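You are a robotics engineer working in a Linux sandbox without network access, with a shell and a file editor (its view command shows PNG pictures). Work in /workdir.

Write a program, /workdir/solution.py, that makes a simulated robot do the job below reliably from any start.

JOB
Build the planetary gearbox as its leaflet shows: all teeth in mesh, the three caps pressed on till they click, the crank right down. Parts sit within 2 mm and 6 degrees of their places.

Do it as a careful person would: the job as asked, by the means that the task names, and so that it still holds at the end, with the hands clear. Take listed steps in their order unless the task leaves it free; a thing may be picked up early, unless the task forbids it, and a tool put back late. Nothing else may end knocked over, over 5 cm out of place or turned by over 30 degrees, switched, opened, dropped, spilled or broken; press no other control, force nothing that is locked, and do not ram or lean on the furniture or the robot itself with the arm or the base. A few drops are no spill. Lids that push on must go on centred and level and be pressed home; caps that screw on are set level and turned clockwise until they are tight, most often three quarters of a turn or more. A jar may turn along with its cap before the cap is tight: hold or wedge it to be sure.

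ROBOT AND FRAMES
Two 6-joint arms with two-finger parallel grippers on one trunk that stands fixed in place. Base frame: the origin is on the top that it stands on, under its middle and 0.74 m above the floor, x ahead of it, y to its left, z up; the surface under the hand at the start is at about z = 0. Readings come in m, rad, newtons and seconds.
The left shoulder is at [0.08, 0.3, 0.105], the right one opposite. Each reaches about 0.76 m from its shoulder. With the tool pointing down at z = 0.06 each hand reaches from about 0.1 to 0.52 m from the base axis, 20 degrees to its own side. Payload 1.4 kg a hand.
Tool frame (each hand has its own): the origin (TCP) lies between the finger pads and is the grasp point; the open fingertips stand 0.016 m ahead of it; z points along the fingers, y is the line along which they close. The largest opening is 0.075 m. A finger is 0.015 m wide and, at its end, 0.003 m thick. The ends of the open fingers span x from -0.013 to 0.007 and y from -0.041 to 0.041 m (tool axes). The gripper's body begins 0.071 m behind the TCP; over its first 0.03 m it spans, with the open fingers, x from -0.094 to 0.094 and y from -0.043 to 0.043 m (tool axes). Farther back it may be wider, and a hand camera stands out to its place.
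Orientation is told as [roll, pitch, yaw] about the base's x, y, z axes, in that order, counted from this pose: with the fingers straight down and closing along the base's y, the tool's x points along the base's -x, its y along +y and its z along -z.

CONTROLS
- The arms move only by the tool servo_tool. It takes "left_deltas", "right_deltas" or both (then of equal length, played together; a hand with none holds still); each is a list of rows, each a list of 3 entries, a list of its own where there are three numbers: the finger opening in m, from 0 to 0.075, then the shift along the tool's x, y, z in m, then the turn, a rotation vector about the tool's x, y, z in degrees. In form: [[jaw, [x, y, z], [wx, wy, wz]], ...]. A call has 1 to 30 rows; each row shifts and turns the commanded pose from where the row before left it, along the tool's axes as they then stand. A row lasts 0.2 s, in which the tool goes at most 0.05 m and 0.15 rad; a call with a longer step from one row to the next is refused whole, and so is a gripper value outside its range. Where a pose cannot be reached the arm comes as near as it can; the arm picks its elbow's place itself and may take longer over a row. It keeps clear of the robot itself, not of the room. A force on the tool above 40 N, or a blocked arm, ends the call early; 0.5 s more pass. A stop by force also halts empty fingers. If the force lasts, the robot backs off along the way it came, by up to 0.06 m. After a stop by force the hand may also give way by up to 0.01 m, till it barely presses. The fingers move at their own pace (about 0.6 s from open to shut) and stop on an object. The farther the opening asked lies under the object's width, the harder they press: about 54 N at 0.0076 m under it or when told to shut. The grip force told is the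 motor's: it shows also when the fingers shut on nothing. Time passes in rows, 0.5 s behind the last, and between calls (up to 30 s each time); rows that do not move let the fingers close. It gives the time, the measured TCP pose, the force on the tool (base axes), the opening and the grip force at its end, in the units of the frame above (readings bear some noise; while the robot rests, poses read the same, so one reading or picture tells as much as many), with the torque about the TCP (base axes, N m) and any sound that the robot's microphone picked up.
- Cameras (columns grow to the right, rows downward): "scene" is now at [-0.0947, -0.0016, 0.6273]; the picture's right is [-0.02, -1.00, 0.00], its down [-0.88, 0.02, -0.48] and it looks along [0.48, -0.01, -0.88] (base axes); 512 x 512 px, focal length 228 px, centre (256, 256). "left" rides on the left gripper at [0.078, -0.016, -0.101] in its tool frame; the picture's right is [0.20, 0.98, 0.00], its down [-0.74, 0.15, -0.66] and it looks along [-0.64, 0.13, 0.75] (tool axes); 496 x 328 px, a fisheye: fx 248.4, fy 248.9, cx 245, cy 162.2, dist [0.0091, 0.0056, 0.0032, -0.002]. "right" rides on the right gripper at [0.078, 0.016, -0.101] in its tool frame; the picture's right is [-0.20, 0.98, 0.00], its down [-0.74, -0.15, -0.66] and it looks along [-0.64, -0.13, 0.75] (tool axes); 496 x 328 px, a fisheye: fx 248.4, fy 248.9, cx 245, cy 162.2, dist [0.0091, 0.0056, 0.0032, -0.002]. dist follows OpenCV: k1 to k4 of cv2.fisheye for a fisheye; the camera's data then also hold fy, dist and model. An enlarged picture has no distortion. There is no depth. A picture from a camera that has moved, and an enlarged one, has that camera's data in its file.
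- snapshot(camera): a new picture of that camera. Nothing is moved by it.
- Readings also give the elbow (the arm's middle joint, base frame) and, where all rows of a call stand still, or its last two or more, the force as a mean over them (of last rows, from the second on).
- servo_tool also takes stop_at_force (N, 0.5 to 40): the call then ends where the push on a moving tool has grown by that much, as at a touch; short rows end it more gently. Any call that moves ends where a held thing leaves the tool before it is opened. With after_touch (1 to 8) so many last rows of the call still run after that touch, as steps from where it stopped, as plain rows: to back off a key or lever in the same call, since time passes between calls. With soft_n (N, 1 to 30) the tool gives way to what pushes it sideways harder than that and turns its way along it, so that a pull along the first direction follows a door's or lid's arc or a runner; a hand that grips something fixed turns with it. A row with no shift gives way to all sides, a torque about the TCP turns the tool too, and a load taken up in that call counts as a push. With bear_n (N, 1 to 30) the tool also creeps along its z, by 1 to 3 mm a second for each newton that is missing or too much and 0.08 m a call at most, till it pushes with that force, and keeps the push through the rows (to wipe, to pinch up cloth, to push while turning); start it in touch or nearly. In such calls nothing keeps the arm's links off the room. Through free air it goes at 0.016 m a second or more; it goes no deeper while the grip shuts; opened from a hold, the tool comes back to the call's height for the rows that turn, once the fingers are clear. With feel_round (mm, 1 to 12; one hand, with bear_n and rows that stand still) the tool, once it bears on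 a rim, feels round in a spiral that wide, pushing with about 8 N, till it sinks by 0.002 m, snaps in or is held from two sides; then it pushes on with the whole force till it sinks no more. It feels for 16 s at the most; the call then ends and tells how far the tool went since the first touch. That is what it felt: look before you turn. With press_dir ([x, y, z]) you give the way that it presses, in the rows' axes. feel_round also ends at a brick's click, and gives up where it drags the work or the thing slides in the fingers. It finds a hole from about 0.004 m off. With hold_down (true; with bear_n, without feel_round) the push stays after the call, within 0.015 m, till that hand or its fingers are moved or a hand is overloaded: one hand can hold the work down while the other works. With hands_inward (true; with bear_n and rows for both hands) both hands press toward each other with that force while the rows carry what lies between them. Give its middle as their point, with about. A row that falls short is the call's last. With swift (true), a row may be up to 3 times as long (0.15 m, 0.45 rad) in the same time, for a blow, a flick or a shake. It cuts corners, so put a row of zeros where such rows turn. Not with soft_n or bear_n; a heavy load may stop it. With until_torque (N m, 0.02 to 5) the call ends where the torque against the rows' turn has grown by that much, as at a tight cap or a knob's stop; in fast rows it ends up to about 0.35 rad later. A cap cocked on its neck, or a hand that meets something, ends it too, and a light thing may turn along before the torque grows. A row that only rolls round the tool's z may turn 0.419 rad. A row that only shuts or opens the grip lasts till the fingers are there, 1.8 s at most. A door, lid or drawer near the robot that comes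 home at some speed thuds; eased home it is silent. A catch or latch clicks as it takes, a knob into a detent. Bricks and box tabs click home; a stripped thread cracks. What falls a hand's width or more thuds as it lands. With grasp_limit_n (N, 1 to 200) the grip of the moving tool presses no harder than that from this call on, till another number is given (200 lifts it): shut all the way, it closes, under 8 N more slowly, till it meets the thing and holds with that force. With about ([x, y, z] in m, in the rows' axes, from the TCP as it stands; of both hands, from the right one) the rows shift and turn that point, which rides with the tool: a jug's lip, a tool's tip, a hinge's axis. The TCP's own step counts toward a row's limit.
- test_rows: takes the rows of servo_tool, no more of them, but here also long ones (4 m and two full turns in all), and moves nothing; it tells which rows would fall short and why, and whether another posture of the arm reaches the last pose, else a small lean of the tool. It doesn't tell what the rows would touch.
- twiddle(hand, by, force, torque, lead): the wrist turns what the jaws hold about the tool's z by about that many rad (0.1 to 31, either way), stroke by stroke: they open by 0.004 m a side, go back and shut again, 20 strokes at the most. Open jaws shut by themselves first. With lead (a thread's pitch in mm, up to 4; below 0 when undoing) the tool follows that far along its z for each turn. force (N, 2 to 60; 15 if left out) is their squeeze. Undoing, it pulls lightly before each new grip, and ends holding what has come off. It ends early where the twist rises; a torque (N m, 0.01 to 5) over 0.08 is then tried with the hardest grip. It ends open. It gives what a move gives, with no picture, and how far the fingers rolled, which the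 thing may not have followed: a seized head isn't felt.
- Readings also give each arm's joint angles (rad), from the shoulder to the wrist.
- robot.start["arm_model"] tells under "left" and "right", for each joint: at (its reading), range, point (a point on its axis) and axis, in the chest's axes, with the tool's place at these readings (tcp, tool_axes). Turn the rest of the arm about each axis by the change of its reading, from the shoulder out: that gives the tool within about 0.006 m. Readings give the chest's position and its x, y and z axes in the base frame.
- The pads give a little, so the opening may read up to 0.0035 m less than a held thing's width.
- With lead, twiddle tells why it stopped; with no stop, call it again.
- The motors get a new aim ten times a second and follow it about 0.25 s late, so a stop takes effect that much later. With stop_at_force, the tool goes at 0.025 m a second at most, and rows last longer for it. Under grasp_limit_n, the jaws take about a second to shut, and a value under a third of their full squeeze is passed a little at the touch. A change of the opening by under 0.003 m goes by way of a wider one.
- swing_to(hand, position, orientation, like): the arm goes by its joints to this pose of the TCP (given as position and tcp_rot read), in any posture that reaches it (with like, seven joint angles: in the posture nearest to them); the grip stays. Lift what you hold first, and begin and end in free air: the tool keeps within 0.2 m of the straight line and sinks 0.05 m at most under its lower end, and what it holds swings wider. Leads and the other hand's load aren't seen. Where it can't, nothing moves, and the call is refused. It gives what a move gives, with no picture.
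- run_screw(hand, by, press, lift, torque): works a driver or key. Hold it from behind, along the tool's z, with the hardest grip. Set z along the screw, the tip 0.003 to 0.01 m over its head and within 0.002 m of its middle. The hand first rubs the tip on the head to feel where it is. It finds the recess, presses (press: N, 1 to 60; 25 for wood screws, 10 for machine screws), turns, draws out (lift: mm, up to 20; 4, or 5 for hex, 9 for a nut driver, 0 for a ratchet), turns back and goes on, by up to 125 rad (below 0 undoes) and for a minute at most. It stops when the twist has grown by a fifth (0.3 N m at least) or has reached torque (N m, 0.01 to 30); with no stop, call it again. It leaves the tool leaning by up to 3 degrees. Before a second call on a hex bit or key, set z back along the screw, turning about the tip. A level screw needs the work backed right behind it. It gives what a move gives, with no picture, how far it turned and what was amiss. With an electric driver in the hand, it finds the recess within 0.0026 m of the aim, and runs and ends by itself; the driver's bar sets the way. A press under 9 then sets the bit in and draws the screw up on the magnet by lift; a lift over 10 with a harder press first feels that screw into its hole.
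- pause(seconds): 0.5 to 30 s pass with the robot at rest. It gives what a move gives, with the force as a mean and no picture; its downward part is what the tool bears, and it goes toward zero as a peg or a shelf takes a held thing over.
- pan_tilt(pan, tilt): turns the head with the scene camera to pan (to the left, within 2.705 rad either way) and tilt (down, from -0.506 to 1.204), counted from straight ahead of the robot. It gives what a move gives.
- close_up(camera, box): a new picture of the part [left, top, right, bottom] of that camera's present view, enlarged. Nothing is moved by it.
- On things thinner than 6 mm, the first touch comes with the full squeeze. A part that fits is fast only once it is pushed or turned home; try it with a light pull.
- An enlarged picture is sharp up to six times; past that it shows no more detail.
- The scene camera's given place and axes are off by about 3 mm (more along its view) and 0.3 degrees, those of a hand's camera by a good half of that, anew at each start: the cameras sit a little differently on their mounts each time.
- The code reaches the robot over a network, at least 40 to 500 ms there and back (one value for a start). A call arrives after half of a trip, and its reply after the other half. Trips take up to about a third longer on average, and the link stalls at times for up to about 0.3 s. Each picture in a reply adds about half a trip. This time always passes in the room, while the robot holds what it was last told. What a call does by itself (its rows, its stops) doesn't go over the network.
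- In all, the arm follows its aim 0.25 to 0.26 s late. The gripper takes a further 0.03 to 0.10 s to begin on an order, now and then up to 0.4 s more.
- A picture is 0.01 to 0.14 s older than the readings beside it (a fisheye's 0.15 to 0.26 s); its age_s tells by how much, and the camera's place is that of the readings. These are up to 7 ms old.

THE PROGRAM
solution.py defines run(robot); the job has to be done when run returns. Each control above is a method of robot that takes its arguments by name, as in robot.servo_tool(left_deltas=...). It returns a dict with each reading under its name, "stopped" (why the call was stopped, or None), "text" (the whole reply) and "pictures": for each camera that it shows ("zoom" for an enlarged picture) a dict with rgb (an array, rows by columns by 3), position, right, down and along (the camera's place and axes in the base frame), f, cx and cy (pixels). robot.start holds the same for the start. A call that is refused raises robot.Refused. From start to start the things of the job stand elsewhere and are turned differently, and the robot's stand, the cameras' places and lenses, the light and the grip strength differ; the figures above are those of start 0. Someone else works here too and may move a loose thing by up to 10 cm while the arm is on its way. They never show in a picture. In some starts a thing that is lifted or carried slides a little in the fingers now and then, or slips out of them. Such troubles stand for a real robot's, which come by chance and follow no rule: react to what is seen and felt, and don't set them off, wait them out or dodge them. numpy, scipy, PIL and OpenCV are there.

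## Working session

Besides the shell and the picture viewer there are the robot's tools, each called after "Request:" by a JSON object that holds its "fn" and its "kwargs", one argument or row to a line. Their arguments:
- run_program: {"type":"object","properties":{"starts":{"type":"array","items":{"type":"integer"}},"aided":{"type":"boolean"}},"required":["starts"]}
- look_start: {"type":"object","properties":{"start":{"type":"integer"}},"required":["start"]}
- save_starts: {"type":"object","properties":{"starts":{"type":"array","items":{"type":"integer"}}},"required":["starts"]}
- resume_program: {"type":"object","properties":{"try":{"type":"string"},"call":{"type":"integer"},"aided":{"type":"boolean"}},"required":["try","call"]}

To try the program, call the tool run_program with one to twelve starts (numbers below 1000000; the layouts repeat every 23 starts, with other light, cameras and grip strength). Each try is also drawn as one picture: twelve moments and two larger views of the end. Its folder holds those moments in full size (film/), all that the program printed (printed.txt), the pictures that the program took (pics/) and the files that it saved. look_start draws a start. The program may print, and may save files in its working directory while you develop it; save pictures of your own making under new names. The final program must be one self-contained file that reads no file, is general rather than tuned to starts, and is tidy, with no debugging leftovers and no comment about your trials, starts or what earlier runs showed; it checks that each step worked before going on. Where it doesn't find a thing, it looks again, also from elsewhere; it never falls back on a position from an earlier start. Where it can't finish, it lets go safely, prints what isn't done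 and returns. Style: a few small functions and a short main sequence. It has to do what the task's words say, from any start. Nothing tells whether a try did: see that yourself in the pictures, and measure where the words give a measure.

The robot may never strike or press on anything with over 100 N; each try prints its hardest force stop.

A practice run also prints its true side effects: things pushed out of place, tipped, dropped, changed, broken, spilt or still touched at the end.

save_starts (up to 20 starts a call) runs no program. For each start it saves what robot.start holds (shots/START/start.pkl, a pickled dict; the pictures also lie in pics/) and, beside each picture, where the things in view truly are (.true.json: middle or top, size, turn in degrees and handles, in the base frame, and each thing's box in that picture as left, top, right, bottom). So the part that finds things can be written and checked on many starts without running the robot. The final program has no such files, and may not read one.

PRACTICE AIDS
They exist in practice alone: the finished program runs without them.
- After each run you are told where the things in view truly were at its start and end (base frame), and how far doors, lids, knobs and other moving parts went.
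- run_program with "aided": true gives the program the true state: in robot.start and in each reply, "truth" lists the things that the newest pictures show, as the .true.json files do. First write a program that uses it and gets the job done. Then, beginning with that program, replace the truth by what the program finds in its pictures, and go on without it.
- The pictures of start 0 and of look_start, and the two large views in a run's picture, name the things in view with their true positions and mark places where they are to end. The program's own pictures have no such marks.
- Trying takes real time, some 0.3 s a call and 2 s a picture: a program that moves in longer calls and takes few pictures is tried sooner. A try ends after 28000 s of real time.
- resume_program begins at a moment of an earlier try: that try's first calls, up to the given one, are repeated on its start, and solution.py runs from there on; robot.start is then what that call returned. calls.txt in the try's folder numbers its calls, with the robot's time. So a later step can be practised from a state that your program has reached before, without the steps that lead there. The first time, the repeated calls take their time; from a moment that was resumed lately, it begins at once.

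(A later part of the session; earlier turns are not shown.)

```bash
cd /workdir && cat src/10_geometry.py src/25_kinds.py src/50_kinematics.py src/55_arm.py
```

```text
"""Builds the planetary gearbox of the leaflet, steering each part home by the hand cameras."""
from collections import namedtuple
from contextlib import suppress
from functools import lru_cache

import cv2
import numpy as np
from numpy.linalg import inv, norm, solve
from scipy.spatial import KDTree
from scipy.spatial.transform import Rotation

MM, DEG, TAU = 1e-3, np.pi / 180, 2 * np.pi
UP = np.array([0.0, 0.0, 1.0])


class Trouble(Exception):
    """A step did not go as planned."""


# ---------------------------------------------------------------- poses (4 x 4 matrices)

def frame(p=(0, 0, 0), R=np.eye(3)):
    T = np.eye(4)
    T[:3, :3], T[:3, 3] = R, p
    return T


def turn(vector):
    return frame(R=cv2.Rodrigues(np.array(vector, float))[0])


def rx(a):
    return turn((a, 0, 0))


def ry(a):
    return turn((0, a, 0))


def rz(a):
    return turn((0, 0, a))


def raised(T, height):
    return frame(height * UP) @ T


def apply(T, points):
    return np.asarray(points) @ T[:3, :3].T + T[:3, 3]


def twist(T):
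    return np.r_[T[:3, 3], Rotation.from_matrix(T[:3, :3]).as_rotvec()]


def untwist(v):
    return frame(v[:3]) @ turn(v[3:])


def between(A, B):
    """Shift and turn from A to B, in the outer axes."""
    return np.r_[B[:3, 3] - A[:3, 3], twist(B @ inv(A))[3:]]


def moved(T, step):
    return frame(T[:3, 3] + step[:3], (turn(step[3:]) @ T)[:3, :3])


def tilt(T):
    return np.arccos(np.clip(T[2, 2], -1, 1))


def yaw(T):
    return np.arctan2(T[1, 0] - T[0, 1], T[0, 0] + T[1, 1])


def wrap(a, period=TAU):
    return (a + period / 2) % period - period / 2


def unit(v):
    return v / (norm(v, axis=-1, keepdims=True) + 1e-18)
# ---------------------------------------------------------------- kinds of part

# Where the pads meet a part (mm), the heading of the hand, how far the tips reach past that point, and the width.
# A spare pinch only serves to fetch a part from where no other reaches it.
Pinch = namedtuple("Pinch", "point heading depth width spare")


def pinches(point, count, depth, width, headings=(0,), first=0.0, spare=False):
    angles = first + np.arange(count) * TAU / count
    return [Pinch(apply(rz(a), point), a + h * DEG, depth, width, spare) for a in angles for h in headings]


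class Kind:
    """Shape and colour of a part, how often it repeats in a turn, and where it may be held."""

    def __init__(self, name, mesh, colour, repeats, holds, most_tilt=90, peg=0.0, rest_tilt=0.0):
        self.name, self.mesh, self.colour, self.repeats, self.holds = name, mesh, colour, repeats, holds
        self.most_tilt, self.peg, self.rest_tilt = most_tilt, peg, rest_tilt
        self.points = self.painted = mesh.scatter(2500)
        self.pitch = self.period = TAU / repeats if repeats else 1e-6
        self.middle = self.points.mean(0)
        self.radius = norm(self.points - self.middle, axis=1).max()

    def spins(self, step):
        """Turns about its axis that look different."""
        return np.linspace(0, self.period, max(3, round(self.period / step)) if self.repeats else 1, endpoint=False)


BASE = Kind("base", base_mesh(), "dark", 1, [], 0)
BEARING = Kind("bearing", bearing_mesh(), "red", 0, pinches((0, 0, 6.2), 24, 1.9, 22), peg=18 * MM)
RING = Kind("ring gear", ring_mesh(), "pale", 42, pinches((56.6, 0, 9.5), 21, 4.5, 10.8, (90, -90), TAU / 84), 30)
PLANET = Kind("planet gear", planet_mesh(), "orange", 15, pinches((0, 0, 10.5), 30, 3.5, 41.5, (90,)))
SUN = Kind("sun gear", sun_mesh(), "yellow", 12, pinches((0, 0, 37), 36, 5, 18), 110, rest_tilt=28 * DEG)
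CARRIER = Kind("carrier", carrier_mesh(), "pale", 3, pinches((0, 27, 2.3), 3, 2.6, 18, (90, -90)), 50, 19 * MM)
CAP = Kind("cap", cap_mesh(), "red", 0, pinches((0, 0, 8.5), 24, 4.5, 16), 180)
CRANK = Kind("crank", crank_mesh(), "blue", 1, pinches((0, 0, 5.3), 2, 3.3, 26), 180)
PLANET.holds += pinches((17.5, 0, 8), 15, 3.5, 25.5, (0, 180), TAU / 30, spare=True)
SUN.holds += pinches((0, 0, 12), 36, 4, 34, spare=True)
CARRIER.holds += pinches((0, 50, 2.3), 3, 2.6, 18, (90, -90), spare=True)
CRANK.holds += pinches((48, 0, 23), 12, 5, 15.5, spare=True)
SUN.period = TAU / 6
BEARING.painted = lathe([(r, 7) for r in np.linspace(6.5, 9.3, 6)], 120).reshape(-1, 3)


class Part:
    """A part where it was last seen. Its anchor is the place where the scene camera saw it lie flat, if any."""

    def __init__(self, kind, pose):
        self.kind, self.pose, self.anchor = kind, pose, None

    @property
    def points(self):
        return apply(self.pose, self.kind.points)

    @property
    def middle(self):
        return apply(self.pose, self.kind.middle)
# ---------------------------------------------------------------- arm kinematics

UPPER_ARM, FOREARM, FOREARM_BEND, WRIST = 0.264, 0.25224, 0.2402, 0.074
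SHOULDER_OUT, SHOULDER_UP = 0.02, 0.105
FINGERS_DOWN, FINGERTIPS = ry(np.pi), frame((0, 0, 0.013))
WRIST_TO_TOOL = FINGERS_DOWN @ frame((0.044, 0, 0.166))
LOWEST = np.array([-2.55, -1.5, 0.42, -1.51, -1.5, -2.03])
HIGHEST = np.array([2.55, 2.03, 3.02, 1.51, 1.5, 2.03])


def forward(foot, q):
    """Tool pose for the joint angles heading, shoulder, elbow, wrist pitch, wrist roll and spin."""
    fore, pitch = q[1] + q[2] - FOREARM_BEND, q[1] + q[2] + q[3] - np.pi
    out = SHOULDER_OUT + UPPER_ARM * np.sin(q[1]) + FOREARM * np.sin(fore) - WRIST * np.sin(pitch)
    up = SHOULDER_UP + UPPER_ARM * np.cos(q[1]) + FOREARM * np.cos(fore) - WRIST * np.cos(pitch)
    return frame(foot) @ rz(q[0]) @ frame((out, 0, up)) @ ry(pitch) @ rx(q[4]) @ rz(q[5]) @ WRIST_TO_TOOL


def backward(foot, T):
    """Joint angles for a tool pose; beyond reach the arm comes out straight."""
    W = T @ inv(WRIST_TO_TOOL)
    x, y, z = W[:3, 3] - foot
    heading = np.arctan2(y, x)
    R = rz(-heading) @ W
    pitch, roll, spin = np.arctan2(R[0, 2], R[2, 2]), -np.arcsin(R[1, 2]), np.arctan2(R[1, 0], R[1, 1])
    out, up = np.hypot(x, y) - SHOULDER_OUT + WRIST * np.sin(pitch), z - SHOULDER_UP + WRIST * np.cos(pitch)
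    bend = np.arccos(np.clip((out**2 + up**2 - UPPER_ARM**2 - FOREARM**2) / (2 * UPPER_ARM * FOREARM), -1, 1))
    shoulder = np.arctan2(out, up) - np.arctan2(FOREARM * np.sin(bend), UPPER_ARM + FOREARM * np.cos(bend))
    elbow = bend + FOREARM_BEND
    return np.array([heading, shoulder, elbow, pitch + np.pi - shoulder - elbow, roll, spin])


def jacobian(foot, q, point):
    """How a point that rides on the tool shifts and turns with each joint."""
    riding = inv(forward(foot, q)) @ frame(point)
    return np.array([between(frame(point), forward(foot, q + d) @ riding) for d in 1e-5 * np.eye(6)]).T / 1e-5
# ---------------------------------------------------------------- moving an arm

OPEN, TRAVEL_HEIGHT, UNMOVED = 0.075, 0.105, 0.04
SLIDING_LAG = np.array([4, 10, 8, 4.5, 6, 6]) * 1e-3
STICKING_LAG = np.array([7, 14, 13, 8, 9, 9]) * 1e-3
STIFFNESS = np.array([80, 80, 80, 10, 10, 10])
# What the robot keeps apart: boxes (middle, half sizes) round the right hand's fingertips, camera, slide and wrist,
# and balls (middle, radius) round its shoulders, their plates and the mast.
HAND_BOXES = MM * np.array([(-1, 0, 9, 5, 15, 0), (92, 19, -101, 0, 0, 22), (-39, 0, -57, 43, 58, 12),
                            (-86, 0, -147, 14, 46, 29)])
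BODY_BALLS = MM * np.vstack([*[(59, y, z, r) for y in (300, -300) for z, r in ((104, 70), (185, 45))],
                             *[(60, y + d, 36, 47) for y in (300, -300) for d in np.linspace(-73, 73, 7)],
                             (-3, 0, 24, 58), np.linspace((0, 0, 64, 40), (-29, 0, 167, 25), 6),
                             np.linspace((-29, 0, 167, 25), (-155, 0, 422, 83), 8)])


def clearance(tool, width, opening, points):
    """How far the fingers, moving between two openings, and the gripper's body stay from the points."""
    x, y, z = apply(inv(tool), points).T / MM
    front, back, inner, outer = (np.interp(z, FINGER[:, 0], FINGER[:, k]) for k in (1, 2, 3, 4))
    fingers = [x - front, 0.74 * (back - x), width / 2 / MM + inner - abs(y), abs(y) - opening / 2 / MM - outer,
               6 * (z - 15.7)]
    body = [abs(x) - 94, abs(y) - 55, z + 71]
    return np.max(fingers, 0).min(initial=99) * MM, np.max(body, 0).min(initial=99) * MM


def eased(*counts):
    """Shares of a way that begins and ends slowly, in more steps than any of the counts."""
    return np.sin(np.linspace(0, TAU / 4, int(max(1, *counts)) + 2)[1:])**2


class Arm:
    """One arm with its hand camera. It learns the offsets of its foot, of its joints' readings and of their aims."""

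    def __init__(self, robot, side):
        self.robot, self.side, self.sign = robot, side, 1 if side == "left" else -1
        self.foot = self.plate = np.array([0.06, 0.3 * self.sign, 0])
        self.offset, self.bias = np.zeros(6), np.zeros(6)
        self.height, self.clicked, self.cornered = TRAVEL_HEIGHT, False, False
        self.note(robot.start)
        self.aim, self.swaying, self.jaw, self.lens = self.q, False, OPEN, robot.start["pictures"][side]
        self.mount, self.cast = inv(self.tool) @ camera_pose(self.lens), colour_cast(self.lens["rgb"], SHADED_WOOD)
        J = self.motion(self.tool[:3, 3]) @ np.eye(6, 9) / np.repeat([7 * MM, 0.05], 3)[:, None]
        self.first_doubt = self.doubt = inv(J.T @ J + np.diag(np.repeat([0.04, 14 * MM], [6, 3])**-2))

    @property
    def tool(self):
        return self.pose(self.q)

    def pose(self, q):
        return forward(self.foot, q + self.offset)

    def note(self, reply):
        angles = np.delete(reply[self.side + "_joint angles"], 2) - (0, 0, 0, 0, TAU / 4, 0)
        self.q = angles * (-self.sign, 1, 1, 1, self.sign, self.sign)
        self.gap, self.reply = reply[self.side + "_finger_gap"], reply
        self.clicked |= any(sound in str(reply.get("heard")) for sound in ("snap", "click"))

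    def motion(self, point):
        return jacobian(self.foot, self.q + self.offset, point)

    def solve(self, tool):
        return backward(self.foot, tool) - self.offset

    def joints(self, tool, pivot=None):
        """Joint readings for a tool pose, with the fingers leaning outward about a pivot if the reach asks for it."""
        axis, about = unit(np.cross(tool[:3, 3] - self.foot, UP)), frame(tool[:3, 3] if pivot is None else pivot)
        for lean in np.arange(0, 45) * DEG:
            q = self.solve(about @ turn(lean * axis) @ inv(about) @ tool)
            if q[2] > LOWEST[2] and q[3] < HIGHEST[3]:
                break
        return q.clip(LOWEST, HIGHEST)

    def lookout(self, tool, height, backing=True):
        """A pose at some height, straight over another or back along its fingers, and clear of the robot's body."""
        way = tool[:3, 2] if backing and norm(tool[:3, 3] - self.foot) > 0.28 else UP
        above = frame(way * max(0, height - tool[2, 3]) / way[2]) @ tool
        best = self.joints(above, tool[:3, 3])
        for aside in np.arange(0.015, 0.13, 0.015):
            if self.room(best, self.jaw) < 0.012:
                others = [self.joints(frame(shift) @ above, tool[:3, 3]) for shift in around((aside, 0, 0), 8)]
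                best = max(best, *others, key=lambda q: self.room(q, self.jaw))
        return self.pose(best)

    def rows(self, path):
        poses = [forward(self.foot, q) for q in path]
        steps = [twist(inv(A) @ B) for A, B in zip(poses, poses[1:])]
        return [[float(self.jaw), s[:3].tolist(), (s[3:] / DEG).tolist()] for s in steps]

    def room(self, q, opening):
        """How far hand and forearm stay from the robot's own body at some joint readings."""
        tool, middles, radii = forward(self.plate, q), BODY_BALLS[:, :3], BODY_BALLS[:, 3]
        gaps = abs(apply(inv(tool), middles)[:, None] * (1, -self.sign, 1) - HAND_BOXES[:, :3]) - HAND_BOXES[:, 3:]
        gaps[:, 0, 1] -= opening / 2
        forearm = self.plate + apply(rz(q[0]), (min(0.3, norm(tool[:3, 3] - self.plate)), 0, 0.28))
        return (np.minimum(norm(gaps.clip(0), axis=2).min(1), norm(middles - forearm, axis=1) - 0.03) - radii).min()

    def play(self, aims):
        """Sends the joints through a series of aims."""
        rows = []
        for a, b in zip([self.aim, *aims], aims):
            quarters = self.rows(np.linspace(a, b, 5))
            longest = max(max(norm(shift) / 0.045, norm(spin) / 8) for _, shift, spin in quarters)
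            rows += self.rows(np.linspace(a, b, int(4 * longest) + 2))
        self.aim, self.swaying = aims[-1], True
        for k in range(0, len(rows), 30):
            self.note(self.robot.servo_tool(**{self.side + "_deltas": rows[k:k + 30]}))
            self.cornered = "out of reach" in self.reply["text"]
            if self.reply["stopped"] or self.cornered:
                self.aim, self.bias = self.q, np.zeros(6)
                raise Trouble(f"the {self.side} arm stopped: {self.reply['stopped'] or 'out of reach'}")

    def follow(self, path, free=True):
        """Goes through a series of joint angles, each joint's aim leading by what its friction holds back."""
        start, path = self.q, np.array(path)
        way = ((path - np.vstack([[start] * 3, path])[:-3]) / 2e-3).clip(-1, 1)
        lag = (way[-1] * (self.aim - self.bias - start)).clip(SLIDING_LAG, STICKING_LAG)
        self.play([*(path + self.bias + way * lag), path[-1] + self.bias + way[-1] * lag])
        if free:
            unexplained = self.aim - self.q - way[-1] * SLIDING_LAG - self.bias
            self.bias = self.bias + 0.2 * unexplained * (abs(self.q - start) > 8e-3)

    def move(self, goal, pace=0.015, free=True):
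        step = between(self.tool, goal)
        shares = eased(norm(step[:3]) / pace, norm(step[3:]) / 0.1)
        self.follow([self.joints(moved(self.tool, step * t)) for t in shares], free)

    def settle(self, goal, tolerance):
        """Moves to a pose and corrects until the readings are within the tolerance."""
        for _ in range(5):
            self.move(goal)
            if norm(between(self.tool, goal)[:3]) < tolerance:
                break

    def trim_wrist(self, change, tolerance):
        """Turns the wrist's joints by small angles, each with a run-up and again till it lands within its tolerance."""
        target, way = self.q + np.r_[0, 0, 0, change], np.r_[0, 0, 0, np.sign(change)]
        lead = way * SLIDING_LAG
        for _ in range(4):
            off = abs(target - self.q) > np.r_[1, 1, 1, tolerance]
            if not (off * way).any():
                break
            back = -way * (STICKING_LAG + 8e-3)
            self.play([target + self.bias + off * d for d in (back, back, 0, lead, lead)])
            lead = lead + 0.5 * off * (target - self.q)

    def dip(self, point, depth):
        """Lowers a point of the tool by the shoulder alone, so that friction keeps the other joints where they are."""
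        change = -depth / self.motion(point)[2, 1] * np.eye(6)[1]
        self.follow([self.q + t * change for t in eased(depth / (2 * MM))], free=False)

    def bear(self, point, force, wiggle=0.0):
        """Presses straight down at a point of the tool, rocking the wrist if asked, and eases off again."""
        rest, give = self.q + self.bias, -force * self.motion(point)[2] / STIFFNESS
        rocking = np.array([(0, 0, 0, np.sin(a), np.cos(a), 2 * np.sin(0.7 * a)) for a in range(18 if wiggle else 2)])
        self.play([rest + t * give for t in eased(force / 4)] + list(rest + give + wiggle * rocking))
        note("bear", np.zeros(6), self)
        self.play([self.q + self.bias + (1 - t) * (self.aim - self.bias - self.q) for t in eased(force / 8)])

    def get_clear(self):
        """Leaves a place too near the robot's body by a single stride, since short steps from there are not made."""
        strides = [frame(shift) @ self.tool for shift in around((0.02, 0, 0.025), 8)]
        self.aim, self.cornered = max(map(self.joints, strides), key=lambda q: self.room(q, self.jaw)), False
        self.note(self.robot.servo_tool(**{self.side + "_deltas": self.rows([self.q, self.aim])}))
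        if self.reply["stopped"] or "out of reach" in self.reply["text"]:
            self.aim = self.q

    def rise(self):
        if self.cornered:
            self.get_clear()
        if self.tool[2, 3] < self.height - 0.01:
            self.move(self.lookout(self.tool, self.height, backing=False))

    def polar(self, tool):
        """Bearing, distance and height of a pose from the foot, with the hand's lean and spin."""
        x, y, z = tool[:3, 3] - self.foot
        hand = rz(-np.arctan2(y, x)) @ tool @ FINGERS_DOWN
        return np.r_[np.arctan2(y, x), np.hypot(x, y), z, twist(hand @ rz(-yaw(hand)))[3:], yaw(hand)]

    def route(self, stations):
        """Joint angles along a way through some polar poses."""
        paces = (0.1, 0.03, 0.03, 0.1, 0.1, 0.1, 0.1)
        way = [a + t * (b - a) for a, b in zip(stations, stations[1:]) for t in eased(*abs(b - a) / paces)]
        poses = [rz(w[0]) @ frame((w[1], 0, w[2])) @ turn(w[3:6]) @ rz(w[6]) for w in way]
        return [self.joints(frame(self.foot) @ T @ FINGERS_DOWN) for T in poses]

    def sweep(self, goal, obstacles):
        """Swings round the foot to a pose, by the first of several ways that is clear; drawn in if it is far."""
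        ends = first, last = self.polar(self.tool), self.polar(goal)
        drawn_in = [[np.r_[w[0], reach - 0.2 * min(0, w[4]), w[2:]] for w in ends] for reach in (0.2, 0.25, 0.3, 0.16)]
        unchanged = [[np.r_[heading, w[1:]] for w in ends] for heading in (first[0], last[0], 0)]
        options = []
        for stations in [[]] * int(abs(last[0] - first[0]) < 0.7) + drawn_in + unchanged:
            path = self.route([first, *stations, last])
            room = np.array([(self.room(q, self.jaw), *clearance(self.pose(q), 0, self.jaw, obstacles)) for q in path])
            options.append((np.square((room[[0, -1]].min(0, initial=0.02) - room).clip(0)).sum(), path))
            if options[-1][0] == 0:
                break
        self.follow(min(options, key=lambda option: option[0])[1])

    def set_jaw(self, opening):
        self.jaw = np.clip(opening, 0, OPEN)
        self.play([self.q + self.bias] * 3)

    def picture(self, points, margin):
        """An enlarged picture of the points from the hand camera."""
        seen = apply(inv(self.tool @ self.mount), points)
        angle = np.arctan2(norm(seen[:, :2], axis=1), seen[:, 2])[:, None]
        uv = self.lens["f"] * angle * unit(seen[:, :2]) + (self.lens["cx"], self.lens["cy"])
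        limit = np.array(self.lens["rgb"].shape[1::-1])
        low, high = uv.min(0).clip(0, limit), uv.max(0).clip(0, limit)
        half = np.clip(max(high - low) / 2 + self.lens["f"] * margin / norm(seen.mean(0)), 38, 125)
        middle = ((low + high) / 2).clip(half, limit - half)
        if self.swaying:
            self.note(self.robot.pause(seconds=0.5))
            self.swaying = False
        box = np.r_[middle - half, middle + half].tolist()
        return self.robot.close_up(camera=self.side, box=box)["pictures"]["zoom"]

    def look(self, points, margin):
        return View(self.picture(points, margin), self.tool @ self.mount, self.cast)

    def fingers(self):
        return finger_mesh(self.gap), self.tool

    def find_own_fingers(self):
        """Corrects the camera's place on the hand by where it sees the fingers."""
        mesh, tool = self.fingers()
        view = self.look(apply(tool, mesh.vertices[mesh.vertices[:, 2] > -0.02]), 12 * MM)
        found = fit(mesh, slide(mesh, tool, view, (), 8 * MM), [view], (), (14, 8, 5, 3, 2), np.repeat([3e-3, 3e-4], 3))
        if found.score > 0.4:
            self.mount = inv(found.pose) @ view.pose
        return found.score > 0.4

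    def learn_from(self, part):
        """Learns the arm's offsets from an anchored part just seen, and gives its pose as corrected by them."""
        in_hand = inv(self.tool) @ part.pose
        miss = np.r_[part.anchor - part.pose[:3, 3], np.cross(part.pose[:3, 2], UP)[:2]]
        aside, height = 8 * MM if norm(miss[:2]) < UNMOVED else 1, 8 * MM if part.anchor[2] > 5 * MM else MM
        noise = np.diag(np.repeat([aside, height, 0.35 * MM / part.kind.radius], [2, 1, 2])**2)
        H, self.doubt = np.c_[self.motion(part.pose[:3, 3]), np.eye(6, 3)][:5], self.doubt + 0.03 * self.first_doubt
        trust = inv(H @ self.doubt @ H.T + noise)
        if miss @ trust @ miss < 50:
            gain = self.doubt @ H.T @ trust
            self.offset, self.foot = self.offset + gain[:6] @ miss, self.foot + gain[6:] @ miss
            self.doubt = 0.97 * (self.doubt - gain @ H @ self.doubt)
        return self.tool @ in_hand
```

```bash
cd /workdir && cat src/60_bench.py src/65_steps.py src/70_plan.py
```

```text
# ---------------------------------------------------------------- what is known of the bench

PARKING = [{"left": (0.9, 0.4, 1.25), "right": (-2.3, 0.4, 1.25)},
           {"left": (2.2, 0.4, 1.25), "right": (-1.2, -0.5, 2.0)},
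           {"left": (1.2, -0.5, 2.0), "right": (0.3, 0.1, 1.45)}]
CLOSE_FIT = NEAR_REACHES, np.repeat([0.005, 0.025], 3)
WIDE_FIT = FAR_REACHES, np.repeat([0.02, 0.1], 3)
SPIN_FIT = (8, 5, 3, 2), (0.002, 0.002, 0.002, 0.01, 0.01, 0.2)
NUDGES = [about(a * DEG) for a in (8, -8, 20, -20) for about in (ry, rz, rx)]
SWINGS = [ry(side * a * DEG) for a in range(32, 100, 12) for side in (1, -1)]


class Bench:
    """The arms, the base with the parts fitted so far, the loose parts, and what else is in the way."""

    def __init__(self, robot):
        self.robot, self.arms = robot, [Arm(robot, "left"), Arm(robot, "right")]
        self.base, self.fitted, self.loose, self.pegs, self.tried, self.sought = None, [], [], [], [], []
        self.clutter, self.vacant, self.hold, self.setbacks = np.zeros((0, 3)), None, None, 0

    def assembly(self):
        return [self.base, *self.fitted]

    def obstacles(self, but=None):
        parts = [part for part in self.assembly() + self.loose if part and part is not but]
        return np.vstack([self.clutter, *[part.points for part in parts]])

    def travel(self, arm, goal):
        points = self.obstacles()
        arm.rise()
        arm.sweep(goal, points[points[:, 2] > 0.065])

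    def park(self, arm, variant=0):
        q = np.r_[PARKING[variant][arm.side], 1.45, 0, 0]
        if abs(q - arm.q).max() > 0.15:
            self.travel(arm, arm.pose(q))

    def approach(self, arm, tool):
        """Brings one arm above a pose, with the other out of its way."""
        self.park(self.arms[arm is self.arms[0]])
        self.travel(arm, arm.lookout(tool, arm.height))

    def panorama(self):
        """The table as the scene camera sees it, put together from enlarged tiles."""
        whole = self.robot.start["pictures"]["scene"]
        view, size = View(whole, camera_pose(whole)), len(whole["rgb"])
        uv = view.project(frame(), np.mgrid[-0.04:0.56:0.02, -0.72:0.48:0.02, 0:1].reshape(3, -1).T)
        rgb = np.zeros((4 * size, 4 * size, 3), np.uint8)
        for i, j in np.unique(uv[view.covers(uv)] * 4 // size, axis=0).astype(int) * size:
            box = [int(v) // 4 for v in (i, j, i + size, j + size)]
            tile = self.robot.close_up(camera="scene", box=box)["pictures"]["zoom"]
            rgb[j:j + size, i:i + size] = tile["rgb"]
            whole = dict(tile, rgb=rgb, cx=tile["cx"] + i, cy=tile["cy"] + j)
        return View(whole, camera_pose(whole), colour_cast(rgb))

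    def survey(self, wanted):
        """Parks the arms, in one way after another, till the scene camera shows the base and the next part."""
        for k in range(len(PARKING)):
            for arm in sorted(self.arms, key=lambda arm: arm.tool[2, 3]):
                self.park(arm, (self.setbacks // 3 + k) % len(PARKING))
            if self.hold and self.hold.is_lost():
                self.hold = None
            with suppress(Trouble):
                self.read(Plan(self.panorama()), wanted[bool(self.hold):])
                if self.hold or self.nearest(wanted[0]):
                    return
        raise Trouble(f"the base and a {wanted[0].name} are not both to be seen")

    def find_base(self, plan):
        """Finds the base in the scene: by its colour while it is bare, later near where it was."""
        found = [f.pose for f in find(BASE, plan) if f.score > 0.82 or not self.base]
        if found:
            self.base = self.base or Part(BASE, found[0])
            self.put_base(found[0])
        elif self.base:
            self.follow_base(self.arms[0], plan.view, 0.11)
        else:
            raise Trouble("the base is not to be seen")

    def read(self, plan, wanted):
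        untouched = not self.base
        self.find_base(plan)
        base, self.loose = self.base.pose, []
        self.base.anchor = base[:3, 3] * (1, 1, 0)
        self.put_base(frame(self.base.anchor) @ rz(yaw(base)))
        for kind in dict.fromkeys(wanted):
            found = find(kind, plan, floor=kind.peg)
            parts = [Part(kind, raised(f.pose, -base[2, 3])) for f in found if f.score > 0.65]
            for part in parts if untouched else ():
                lay_flat(part, plan.view)
            parts = [part for part in parts if self.is_new(part, plan.view)]
            self.loose += sorted(parts, key=self.visits)[:wanted.count(kind)]
        self.pegs += [part.middle for part in self.loose if untouched and part.kind.peg]
        self.map_clutter(plan)

    def visits(self, part):
        """How often a hand has set out for this spot in the present step."""
        return sum(norm((part.middle - spot)[:2]) < 0.02 for spot in self.sought)

    def nearest(self, kind):
        """The loose part of a kind that is nearest to the base, if any is known."""
        parts = [part for part in self.loose if part.kind is kind]
        return min(parts, key=lambda part: self.visits(part) // 2 + norm(part.middle - self.base.middle), default=None)

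    def is_new(self, part, view, but=None):
        """Whether a part that a view shows belongs to this job and is not just a known one of the same colour."""
        twins = [o for o in self.fitted + self.loose if o.kind.colour == part.kind.colour and o.kind is not RING]
        ray = unit(part.middle - view.pose[:3, 3])
        apart = [norm(np.cross(ray, part.middle - twin.middle)) > 0.011 for twin in twins if twin is not but]
        return all(apart) and norm(part.middle - self.base.middle) < 0.56

    def map_clutter(self, plan):
        """Takes what is not wood, a known part or an arm's foot for an obstacle; the leaflets rise from their edges."""
        other = np.uint8(plan.seen & ~plan.masks["wood"])
        eye = plan.view.pose[:3, 3]
        for points in (part.points[::5] for part in self.assembly() + self.loose):
            for i, j in (shadow(points, eye) - TABLE_CORNER) / MM:
                cv2.circle(other, (int(j), int(i)), 10, 0, -1)
        other = cv2.morphologyEx(other, cv2.MORPH_OPEN, np.ones((5, 5)))
        other = cv2.morphologyEx(other, cv2.MORPH_CLOSE, np.ones((9, 9)))
        self.vacant = cv2.distanceTransform(np.uint8(plan.seen & (other == 0)), cv2.DIST_L2, 5) * MM
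        for i, j in (np.int32((arm.plate[:2] - TABLE_CORNER) / MM) for arm in self.arms):
            other[i - 48:i + 48, j - 115:j + 115] = 0
        _, labels, boxes, _ = cv2.connectedComponentsWithStats(other)
        leaflet = (boxes[:, 4] > 5000) & (boxes[:, 1] * MM + TABLE_CORNER[0] > 0.3)
        heights = np.where(leaflet[labels], 2.0 * np.cumsum(leaflet[labels], 0), 45 * other)[::4, ::4] * MM
        self.clutter = np.c_[np.argwhere(heights) * 4 * MM + TABLE_CORNER, heights[heights > 0].clip(0, 0.27)]

    def put_base(self, pose):
        change = pose @ inv(self.base.pose)
        for part in self.assembly():
            part.pose = change @ part.pose

    def screens(self, arm, part, also=()):
        """What may hide a part from a hand camera."""
        near = self.assembly() if norm(part.middle - self.base.middle) < 0.2 else []
        return [arm.fingers()] + [(other.kind.mesh, other.pose) for other in [*also, *near] if other is not part]

    def track(self, arm, part, view, within, also=()):
        """Where a part is in a view, given that it is about where it was or has swung between the fingertips."""
        mesh, screens, held = part.kind.mesh, self.screens(arm, part, also), self.hold and self.hold.part is part
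        pivot = arm.tool @ FINGERTIPS if held else frame(part.middle, arm.tool[:3, :3])
        best = Fit(part.pose, 0.0, 0.0)
        for k, turned in enumerate([frame()] * 3 + NUDGES + (SWINGS if held else [])):
            guess = slide(mesh, pivot @ turned @ inv(pivot) @ part.pose, view, screens, within) if k else part.pose
            for spin in np.arange(0, 0.9 * part.kind.period, part.kind.pitch):
                pose, score, length = fit(mesh, guess @ rz(spin), [view], screens, *(WIDE_FIT if k > 1 else CLOSE_FIT))
                score -= min(0.12, 0.3 * tilt(inv(part.pose) @ pose)) + 0.02 * (k > 1)
                best = max(best, Fit(pose, score, length), key=lambda f: f.score)
            if k > 1 and best.score > 0.62:
                break
        if best.score < 0.43:
            raise Trouble(f"the {part.kind.name} is not where it was")
        return best.pose

    def follow_base(self, arm, view, within, also=()):
        """Finds the base anew in a view: roughly by the bodies of all that is assembled, then by its own edges."""
        before, screens = self.base.pose, [arm.fingers(), *[(part.kind.mesh, part.pose) for part in also]]
        lofts = [apply(inv(before) @ part.pose, part.kind.mesh.lofts[0]) for part in self.fitted]
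        bodies, best = Mesh(BASE.mesh.lofts + lofts), Fit(before, 0.45, 0.0)
        for k, spin in enumerate(np.array([0, 0, 6, -6, 12, -12, 3, -3, 20, -20]) * DEG):
            guess = slide(bodies, before @ rz(spin), view, screens, within, level=True)
            self.put_base(fit(bodies, guess, [view], screens, *WIDE_FIT).pose if k or within > 0.01 else guess)
            found = fit(BASE.mesh, self.base.pose, [view], self.screens(arm, self.base, also), *CLOSE_FIT)
            best = max(best, found, key=lambda f: f.score)
            if k and best.score > 0.68:
                break
        self.put_base(best.pose)
        if not best.length:
            raise Trouble("the base is not where it was")

    def see_base(self, arm, within, also):
        self.follow_base(arm, arm.look(self.base.points, max(5 * MM, within / 2)), within, also)
        self.put_base(arm.learn_from(self.base))

    def see_fitted(self, arm, kind, also):
        """Measures how the fitted gears of a kind are turned now."""
        gears = [part for part in self.fitted if part.kind is kind]
        view = arm.look(np.vstack([gear.points for gear in gears]), 5 * MM)
        for gear in gears:
            screens, best = self.screens(arm, gear, also), Fit(gear.pose, 0.45, 0.0)
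            for spin in kind.spins(10 * DEG):
                found = fit(kind.mesh, gear.pose @ rz(spin), [view], screens, *SPIN_FIT)
                if found.length > 100 and found.score > best.score + 0.04 * bool(spin):
                    best = found
            gear.pose = best.pose


def lay_flat(part, view):
    """Sets a part that the scene camera saw about level exactly onto the table or its peg."""
    kind, eye = part.kind, view.pose[:3, 3]
    if tilt(part.pose) < 6 * DEG or kind is CAP:
        floor = kind.peg if part.pose[2, 3] > kind.peg / 2 else 0.0
        middle = eye + (part.middle - eye) * (floor + kind.middle[2] - eye[2]) / (part.middle[2] - eye[2])
        part.pose = frame(middle) @ rz(yaw(part.pose)) @ frame(-kind.middle)
        part.anchor = part.pose[:3, 3]
# ---------------------------------------------------------------- the leaflet's steps

POSTS = [frame(apply(rz(TAU / 4 + k * TAU / 3), (33.75 * MM, 0, 0))) for k in range(3)]


def bearing_of(pose):
    return np.arctan2(pose[1, 3], pose[0, 3])


def past_post(pose):
    """How far a hexagon's nearest corner is turned past a post."""
    return wrap(yaw(pose) - TAU / 4, TAU / 6)


class Step:
    """One part to fit, at a height on the base (mm). Its gates are the heights above that at which it enters
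    something, each with how well it has to be aimed; it is let go at a height, or pressed with some forces (N)."""

    def __init__(self, kind, height, gates, let_go=0.0, post=frame(), presses=()):
        self.kind, self.seat, self.let_go, self.presses = kind, raised(post, height * MM), let_go * MM, presses
        self.gates, self.entry = np.array(gates) * MM, gates[0][0] * MM
        self.meets = {PLANET: RING, SUN: PLANET, CRANK: SUN}.get(kind)

    def places(self, bench):
        """All poses in which the part sits right: its teeth in the gaps of those already fitted, and the sun's
        hexagon and the crank pointing at a post, so that a cap keeps the crank from drooping."""
        def fitted(kind):
            return [inv(bench.base.pose) @ part.pose for part in bench.fitted if part.kind is kind]

        seat, count = self.seat, self.kind.repeats or 24
        if self.kind is PLANET:
            ring = fitted(RING)[0]
            outward = bearing_of(seat - ring)
            seat = seat @ rz(outward + (42 * (yaw(ring) - outward) + np.pi) / 15)
        elif self.kind is SUN:
            phases = [27 * bearing_of(planet) - 15 * yaw(planet) for planet in fitted(PLANET)]
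            seat, count = seat @ rz(TAU / 4 + np.angle(np.exp(1j * np.array(phases)).sum()) / 12), 6
        elif self.kind is CRANK:
            sun = fitted(SUN)[0]
            seat, count = frame((*apply(sun, 0.05 * UP)[:2], 0)) @ seat @ rz(TAU / 4 + past_post(sun)), 3
        return [bench.base.pose @ seat @ rz(k * TAU / count) for k in range(count)]

    def nearest_place(self, bench, pose):
        return min(self.places(bench), key=lambda place: abs(yaw(inv(place) @ pose)))

    def miss(self, bench, part):
        return twist(inv(self.nearest_place(bench, part.pose)) @ part.pose)


STEPS = [Step(BEARING, 8.7, [(3, 0.35)]),
         Step(RING, 16.2, [(5.9, 0.7)]),
         *[Step(PLANET, 16.4, [(28.6, 1.6), (14.2, 0.6)], 7.1, post) for post in POSTS],
         Step(SUN, 9.4, [(14.2, 0.5)]),
         Step(CARRIER, 31.4, [(32, 2), (20, 0.6)], 0.5),
         *[Step(CAP, 36.6, [(8.6, 0.5)], 0, post, (17, 22, 28, 34)) for post in POSTS],
         Step(CRANK, 51.5, [(12, 0.6)], presses=(8,))]
# ---------------------------------------------------------------- choosing an arm and a grasp

Grasp = namedtuple("Grasp", "pose width cost")
Move = namedtuple("Move", "cost arm grasp goal", defaults=[None] * 3)
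SPREAD, RELEASE, CRAMPED = 12 * MM, 6 * MM, 100
JOINT_MARGIN = np.array([0.05, 0.05, 0.15, 0.03, 0.1, 0.15])
BODY_CORNERS = np.array([(x, y, -71) for x in (-94, 94) for y in (-45, 45)]) * MM


def grasps(part):
    """Tool poses, in a part's axes, that hold it with the hand coming from above."""
    for point, heading, depth, width, spare in part.kind.holds:
        upright = frame(point * MM) @ rz(heading)
        if abs((part.pose @ upright)[2, 1]) > 0.35:
            continue
        for lean in np.arange(-180, 180, 10 if tilt(part.pose) < 1 else 5) * DEG:
            tip = np.array([1 - 3 * np.sin(2 * lean), 0, 15.7 - depth + min(2.5, depth) * abs(np.sin(2 * lean))]) * MM
            pose = upright @ ry(lean) @ FINGERS_DOWN @ frame(-tip)
            if (part.pose @ pose)[2, 2] < -0.7:
                hidden = apply(inv(pose), part.kind.middle)[0] < -0.024
                slant = np.sin(min(abs(lean), TAU / 4)) / depth
                yield Grasp(pose, width * MM, 100 * slant**2 + 2 * hidden + CRAMPED * spare)


def strain(arm, tool, width, opening, obstacles, span=(0, 0.012)):
    """How awkward it is to work between two heights over a tool pose; infinite if joints or obstacles forbid it."""
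    low, high = (arm.solve(raised(tool, height)) for height in span)
    leeway = (np.array([low - LOWEST, high - LOWEST, HIGHEST - low, HIGHEST - high]) / JOINT_MARGIN).min()
    if leeway < -1:
        return np.inf
    room = min(arm.room(low, opening), arm.room(high, opening))
    fingers, body = clearance(tool, width, opening, obstacles)
    body = min(body, apply(tool, BODY_CORNERS)[:, 2].min() - 3 * MM)
    if fingers < -5 * MM or body < 0 or room < -0.02:
        return np.inf
    beside = clearance(raised(tool, 2 * MM), width, opening, obstacles)[0]
    tight = np.array([3 - beside / (2.5 * MM), 2 - body / 0.015, 6 - room / (5 * MM)]).clip(0)
    posture = 4 * max(0, 0.9 - high[2]) + (low[5] / 1.8)**4 + 2 * (1 - tool[2, 2]**2) + 20 * tool[2, 1]**2
    return posture + tight @ tight + CRAMPED * (leeway < 1 or fingers < 0 or body < 6 * MM or room < 3 * MM)


def nearby(points, pose):
    return points[norm(points[:, :2] - pose[:2, 3], axis=1) < 0.11 + points[:, 2].clip(0, 0.15)]


def ways_to_take(bench, part, obstacles, inertia=1):
    """Moves that take a part, the best first; cramped ones only if there are no others. Those like one that failed
    rank lower."""
    points, moves = nearby(obstacles, part.pose), []
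    failed = [(arm, T) for arm, T in bench.tried if norm(T[:3, 3] - part.middle) < part.kind.radius + 0.03]
    for grasp in grasps(part):
        if grasp.cost >= CRAMPED and any(move.cost < CRAMPED for move in moves):
            break
        tool = part.pose @ grasp.pose
        for arm in bench.arms:
            cost = grasp.cost + strain(arm, tool, grasp.width, grasp.width + SPREAD, points)
            shunned = sum(1 + 4 * (norm(T - tool) < 0.5) for other, T in failed if other is arm)
            if cost < np.inf:
                way = inertia * min(0.7, 1.4 * norm((arm.tool - tool)[:2]))
                moves.append(Move(cost + shunned * (1 + cost / 20) + way, arm, grasp))
    return sorted([move for move in moves if move.cost < CRAMPED] or moves, key=lambda move: move.cost)


def direct_move(bench, ways, step, obstacles, limit=CRAMPED):
    """The best of some ways to hold a part in which it can be put in its place, if there is one."""
    goals, best, known = step.places(bench), Move(limit), {}
    points, span = nearby(obstacles, goals[0]), (-0.035 * bool(step.presses), step.entry - step.let_go + 3 * MM)
    for cost, arm, grasp, _ in ways:
        for goal in goals if cost < best.cost else ():
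            tool = raised(goal, step.let_go + MM) @ grasp.pose
            key = arm, tuple(np.round(tool[:3], 2).flat)
            if key not in known:
                known[key] = 1.5 * strain(arm, tool, grasp.width, grasp.width + RELEASE, points, span)
            if cost + known[key] < best.cost:
                best = Move(cost + known[key], arm, grasp, goal)
    return best if best.arm else None


def vacant_spots(bench, part, arm):
    """Free places on the table for a part, within reach of this arm and of the one nearest to the base."""
    free = bench.vacant[::20, ::20] - part.kind.radius
    cells, free = np.argwhere(free > 0.012) * 20 * MM + TABLE_CORNER, free[free > 0.012]
    room = KDTree(bench.obstacles(part)[:, :2]).query(cells)[0] - part.kind.radius
    for peg in bench.pegs:
        room = np.minimum(room, norm(cells - peg[:2], axis=1) - 0.1 - part.kind.radius)
    fitter = min(bench.arms, key=lambda a: abs(norm(a.foot - bench.base.middle) - 0.3))
    cost = 0.2 * norm(cells - part.middle[:2], axis=1) + 2 * (0.04 - room).clip(0) + (0.1 - free).clip(0)
    cost += sum((abs(norm(cells - a.foot[:2], axis=1) - 0.3) - 0.08).clip(0) for a in (arm, fitter))
    return [cells[k] for k in np.argsort(cost) if room[k] > 0.01 and cells[k, 0] > 0.14][:16:2]


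def ways_to_right(part, takes):
    """Ways to take a part, each with an attitude that the hand can lean it to and in which it falls upright."""
    ways = []
    for move in takes:
        poses = [ry(lean * DEG) @ FINGERS_DOWN @ inv(move.grasp.pose) for lean in range(-50, 51, 2)]
        amiss = abs(np.array([tilt(T) for T in poses]) - part.kind.rest_tilt) / DEG
        best = np.argmin(amiss + 0.6 * (abs(np.arange(-50, 51, 2)) / 40)**10)
        if amiss[best] < (10 if part.kind.rest_tilt else 30) or tilt(part.pose) > 135 * DEG:
            ways.append((move._replace(cost=move.cost + amiss[best]), poses[best]))
    return sorted(ways, key=lambda way: way[0].cost)


def laid_down(kind, move, attitude, where, obstacles):
    """A move that ends with the part resting on the table in some attitude."""
    foot = np.r_[apply(attitude, kind.middle)[:2], apply(attitude, kind.mesh.vertices)[:, 2].min()]
    goal, width = where @ frame(-foot) @ attitude, move.grasp.width
    cost = strain(move.arm, goal @ move.grasp.pose, width, width + SPREAD, obstacles)
    return move._replace(goal=goal, cost=move.cost + cost)


def detour_move(bench, part, takes, step):
    """The best way to put a part down elsewhere, or more upright, so that it can be taken anew."""
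    kind, points, moves = part.kind, bench.obstacles(part), []
    righting = ways_to_right(part, takes)
    ways = righting or [(move, part.pose) for move in takes]
    for arm in bench.arms:
        own = [way for way in ways if way[0].arm is arm][:4]
        for spot in vacant_spots(bench, part, arm) if own else ():
            near = nearby(points, frame((*spot, 0)))
            for where in (frame((*spot, 0)) @ rz(k * TAU / 12) for k in range(12)):
                moves.append(min((laid_down(kind, *way, where, near) for way in own), key=lambda move: move.cost))
    moves = sorted((move for move in moves if move.cost < np.inf), key=lambda move: move.cost)
    if not moves:
        raise Trouble(f"no way to take the {kind.name}")

    def whole_cost(move):
        after = Part(kind, move.goal)
        anew = ways_to_take(bench, after, points)
        if righting:
            sequels = [direct_move(bench, anew[:8], step, points)]
        else:
            sequels = [sequel for sequel, _ in ways_to_right(after, anew)]
        return move.cost + min([CRAMPED] + [sequel.cost for sequel in sequels if sequel])

    return min((moves[k] for k in np.unique(np.geomspace(1, len(moves), 30).astype(int)) - 1), key=whole_cost)


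def best_move(bench, part, step, inertia):
    points = bench.obstacles(part)
    takes = ways_to_take(bench, part, points, inertia)
    return direct_move(bench, takes, step, points) or detour_move(bench, part, takes, step)
```

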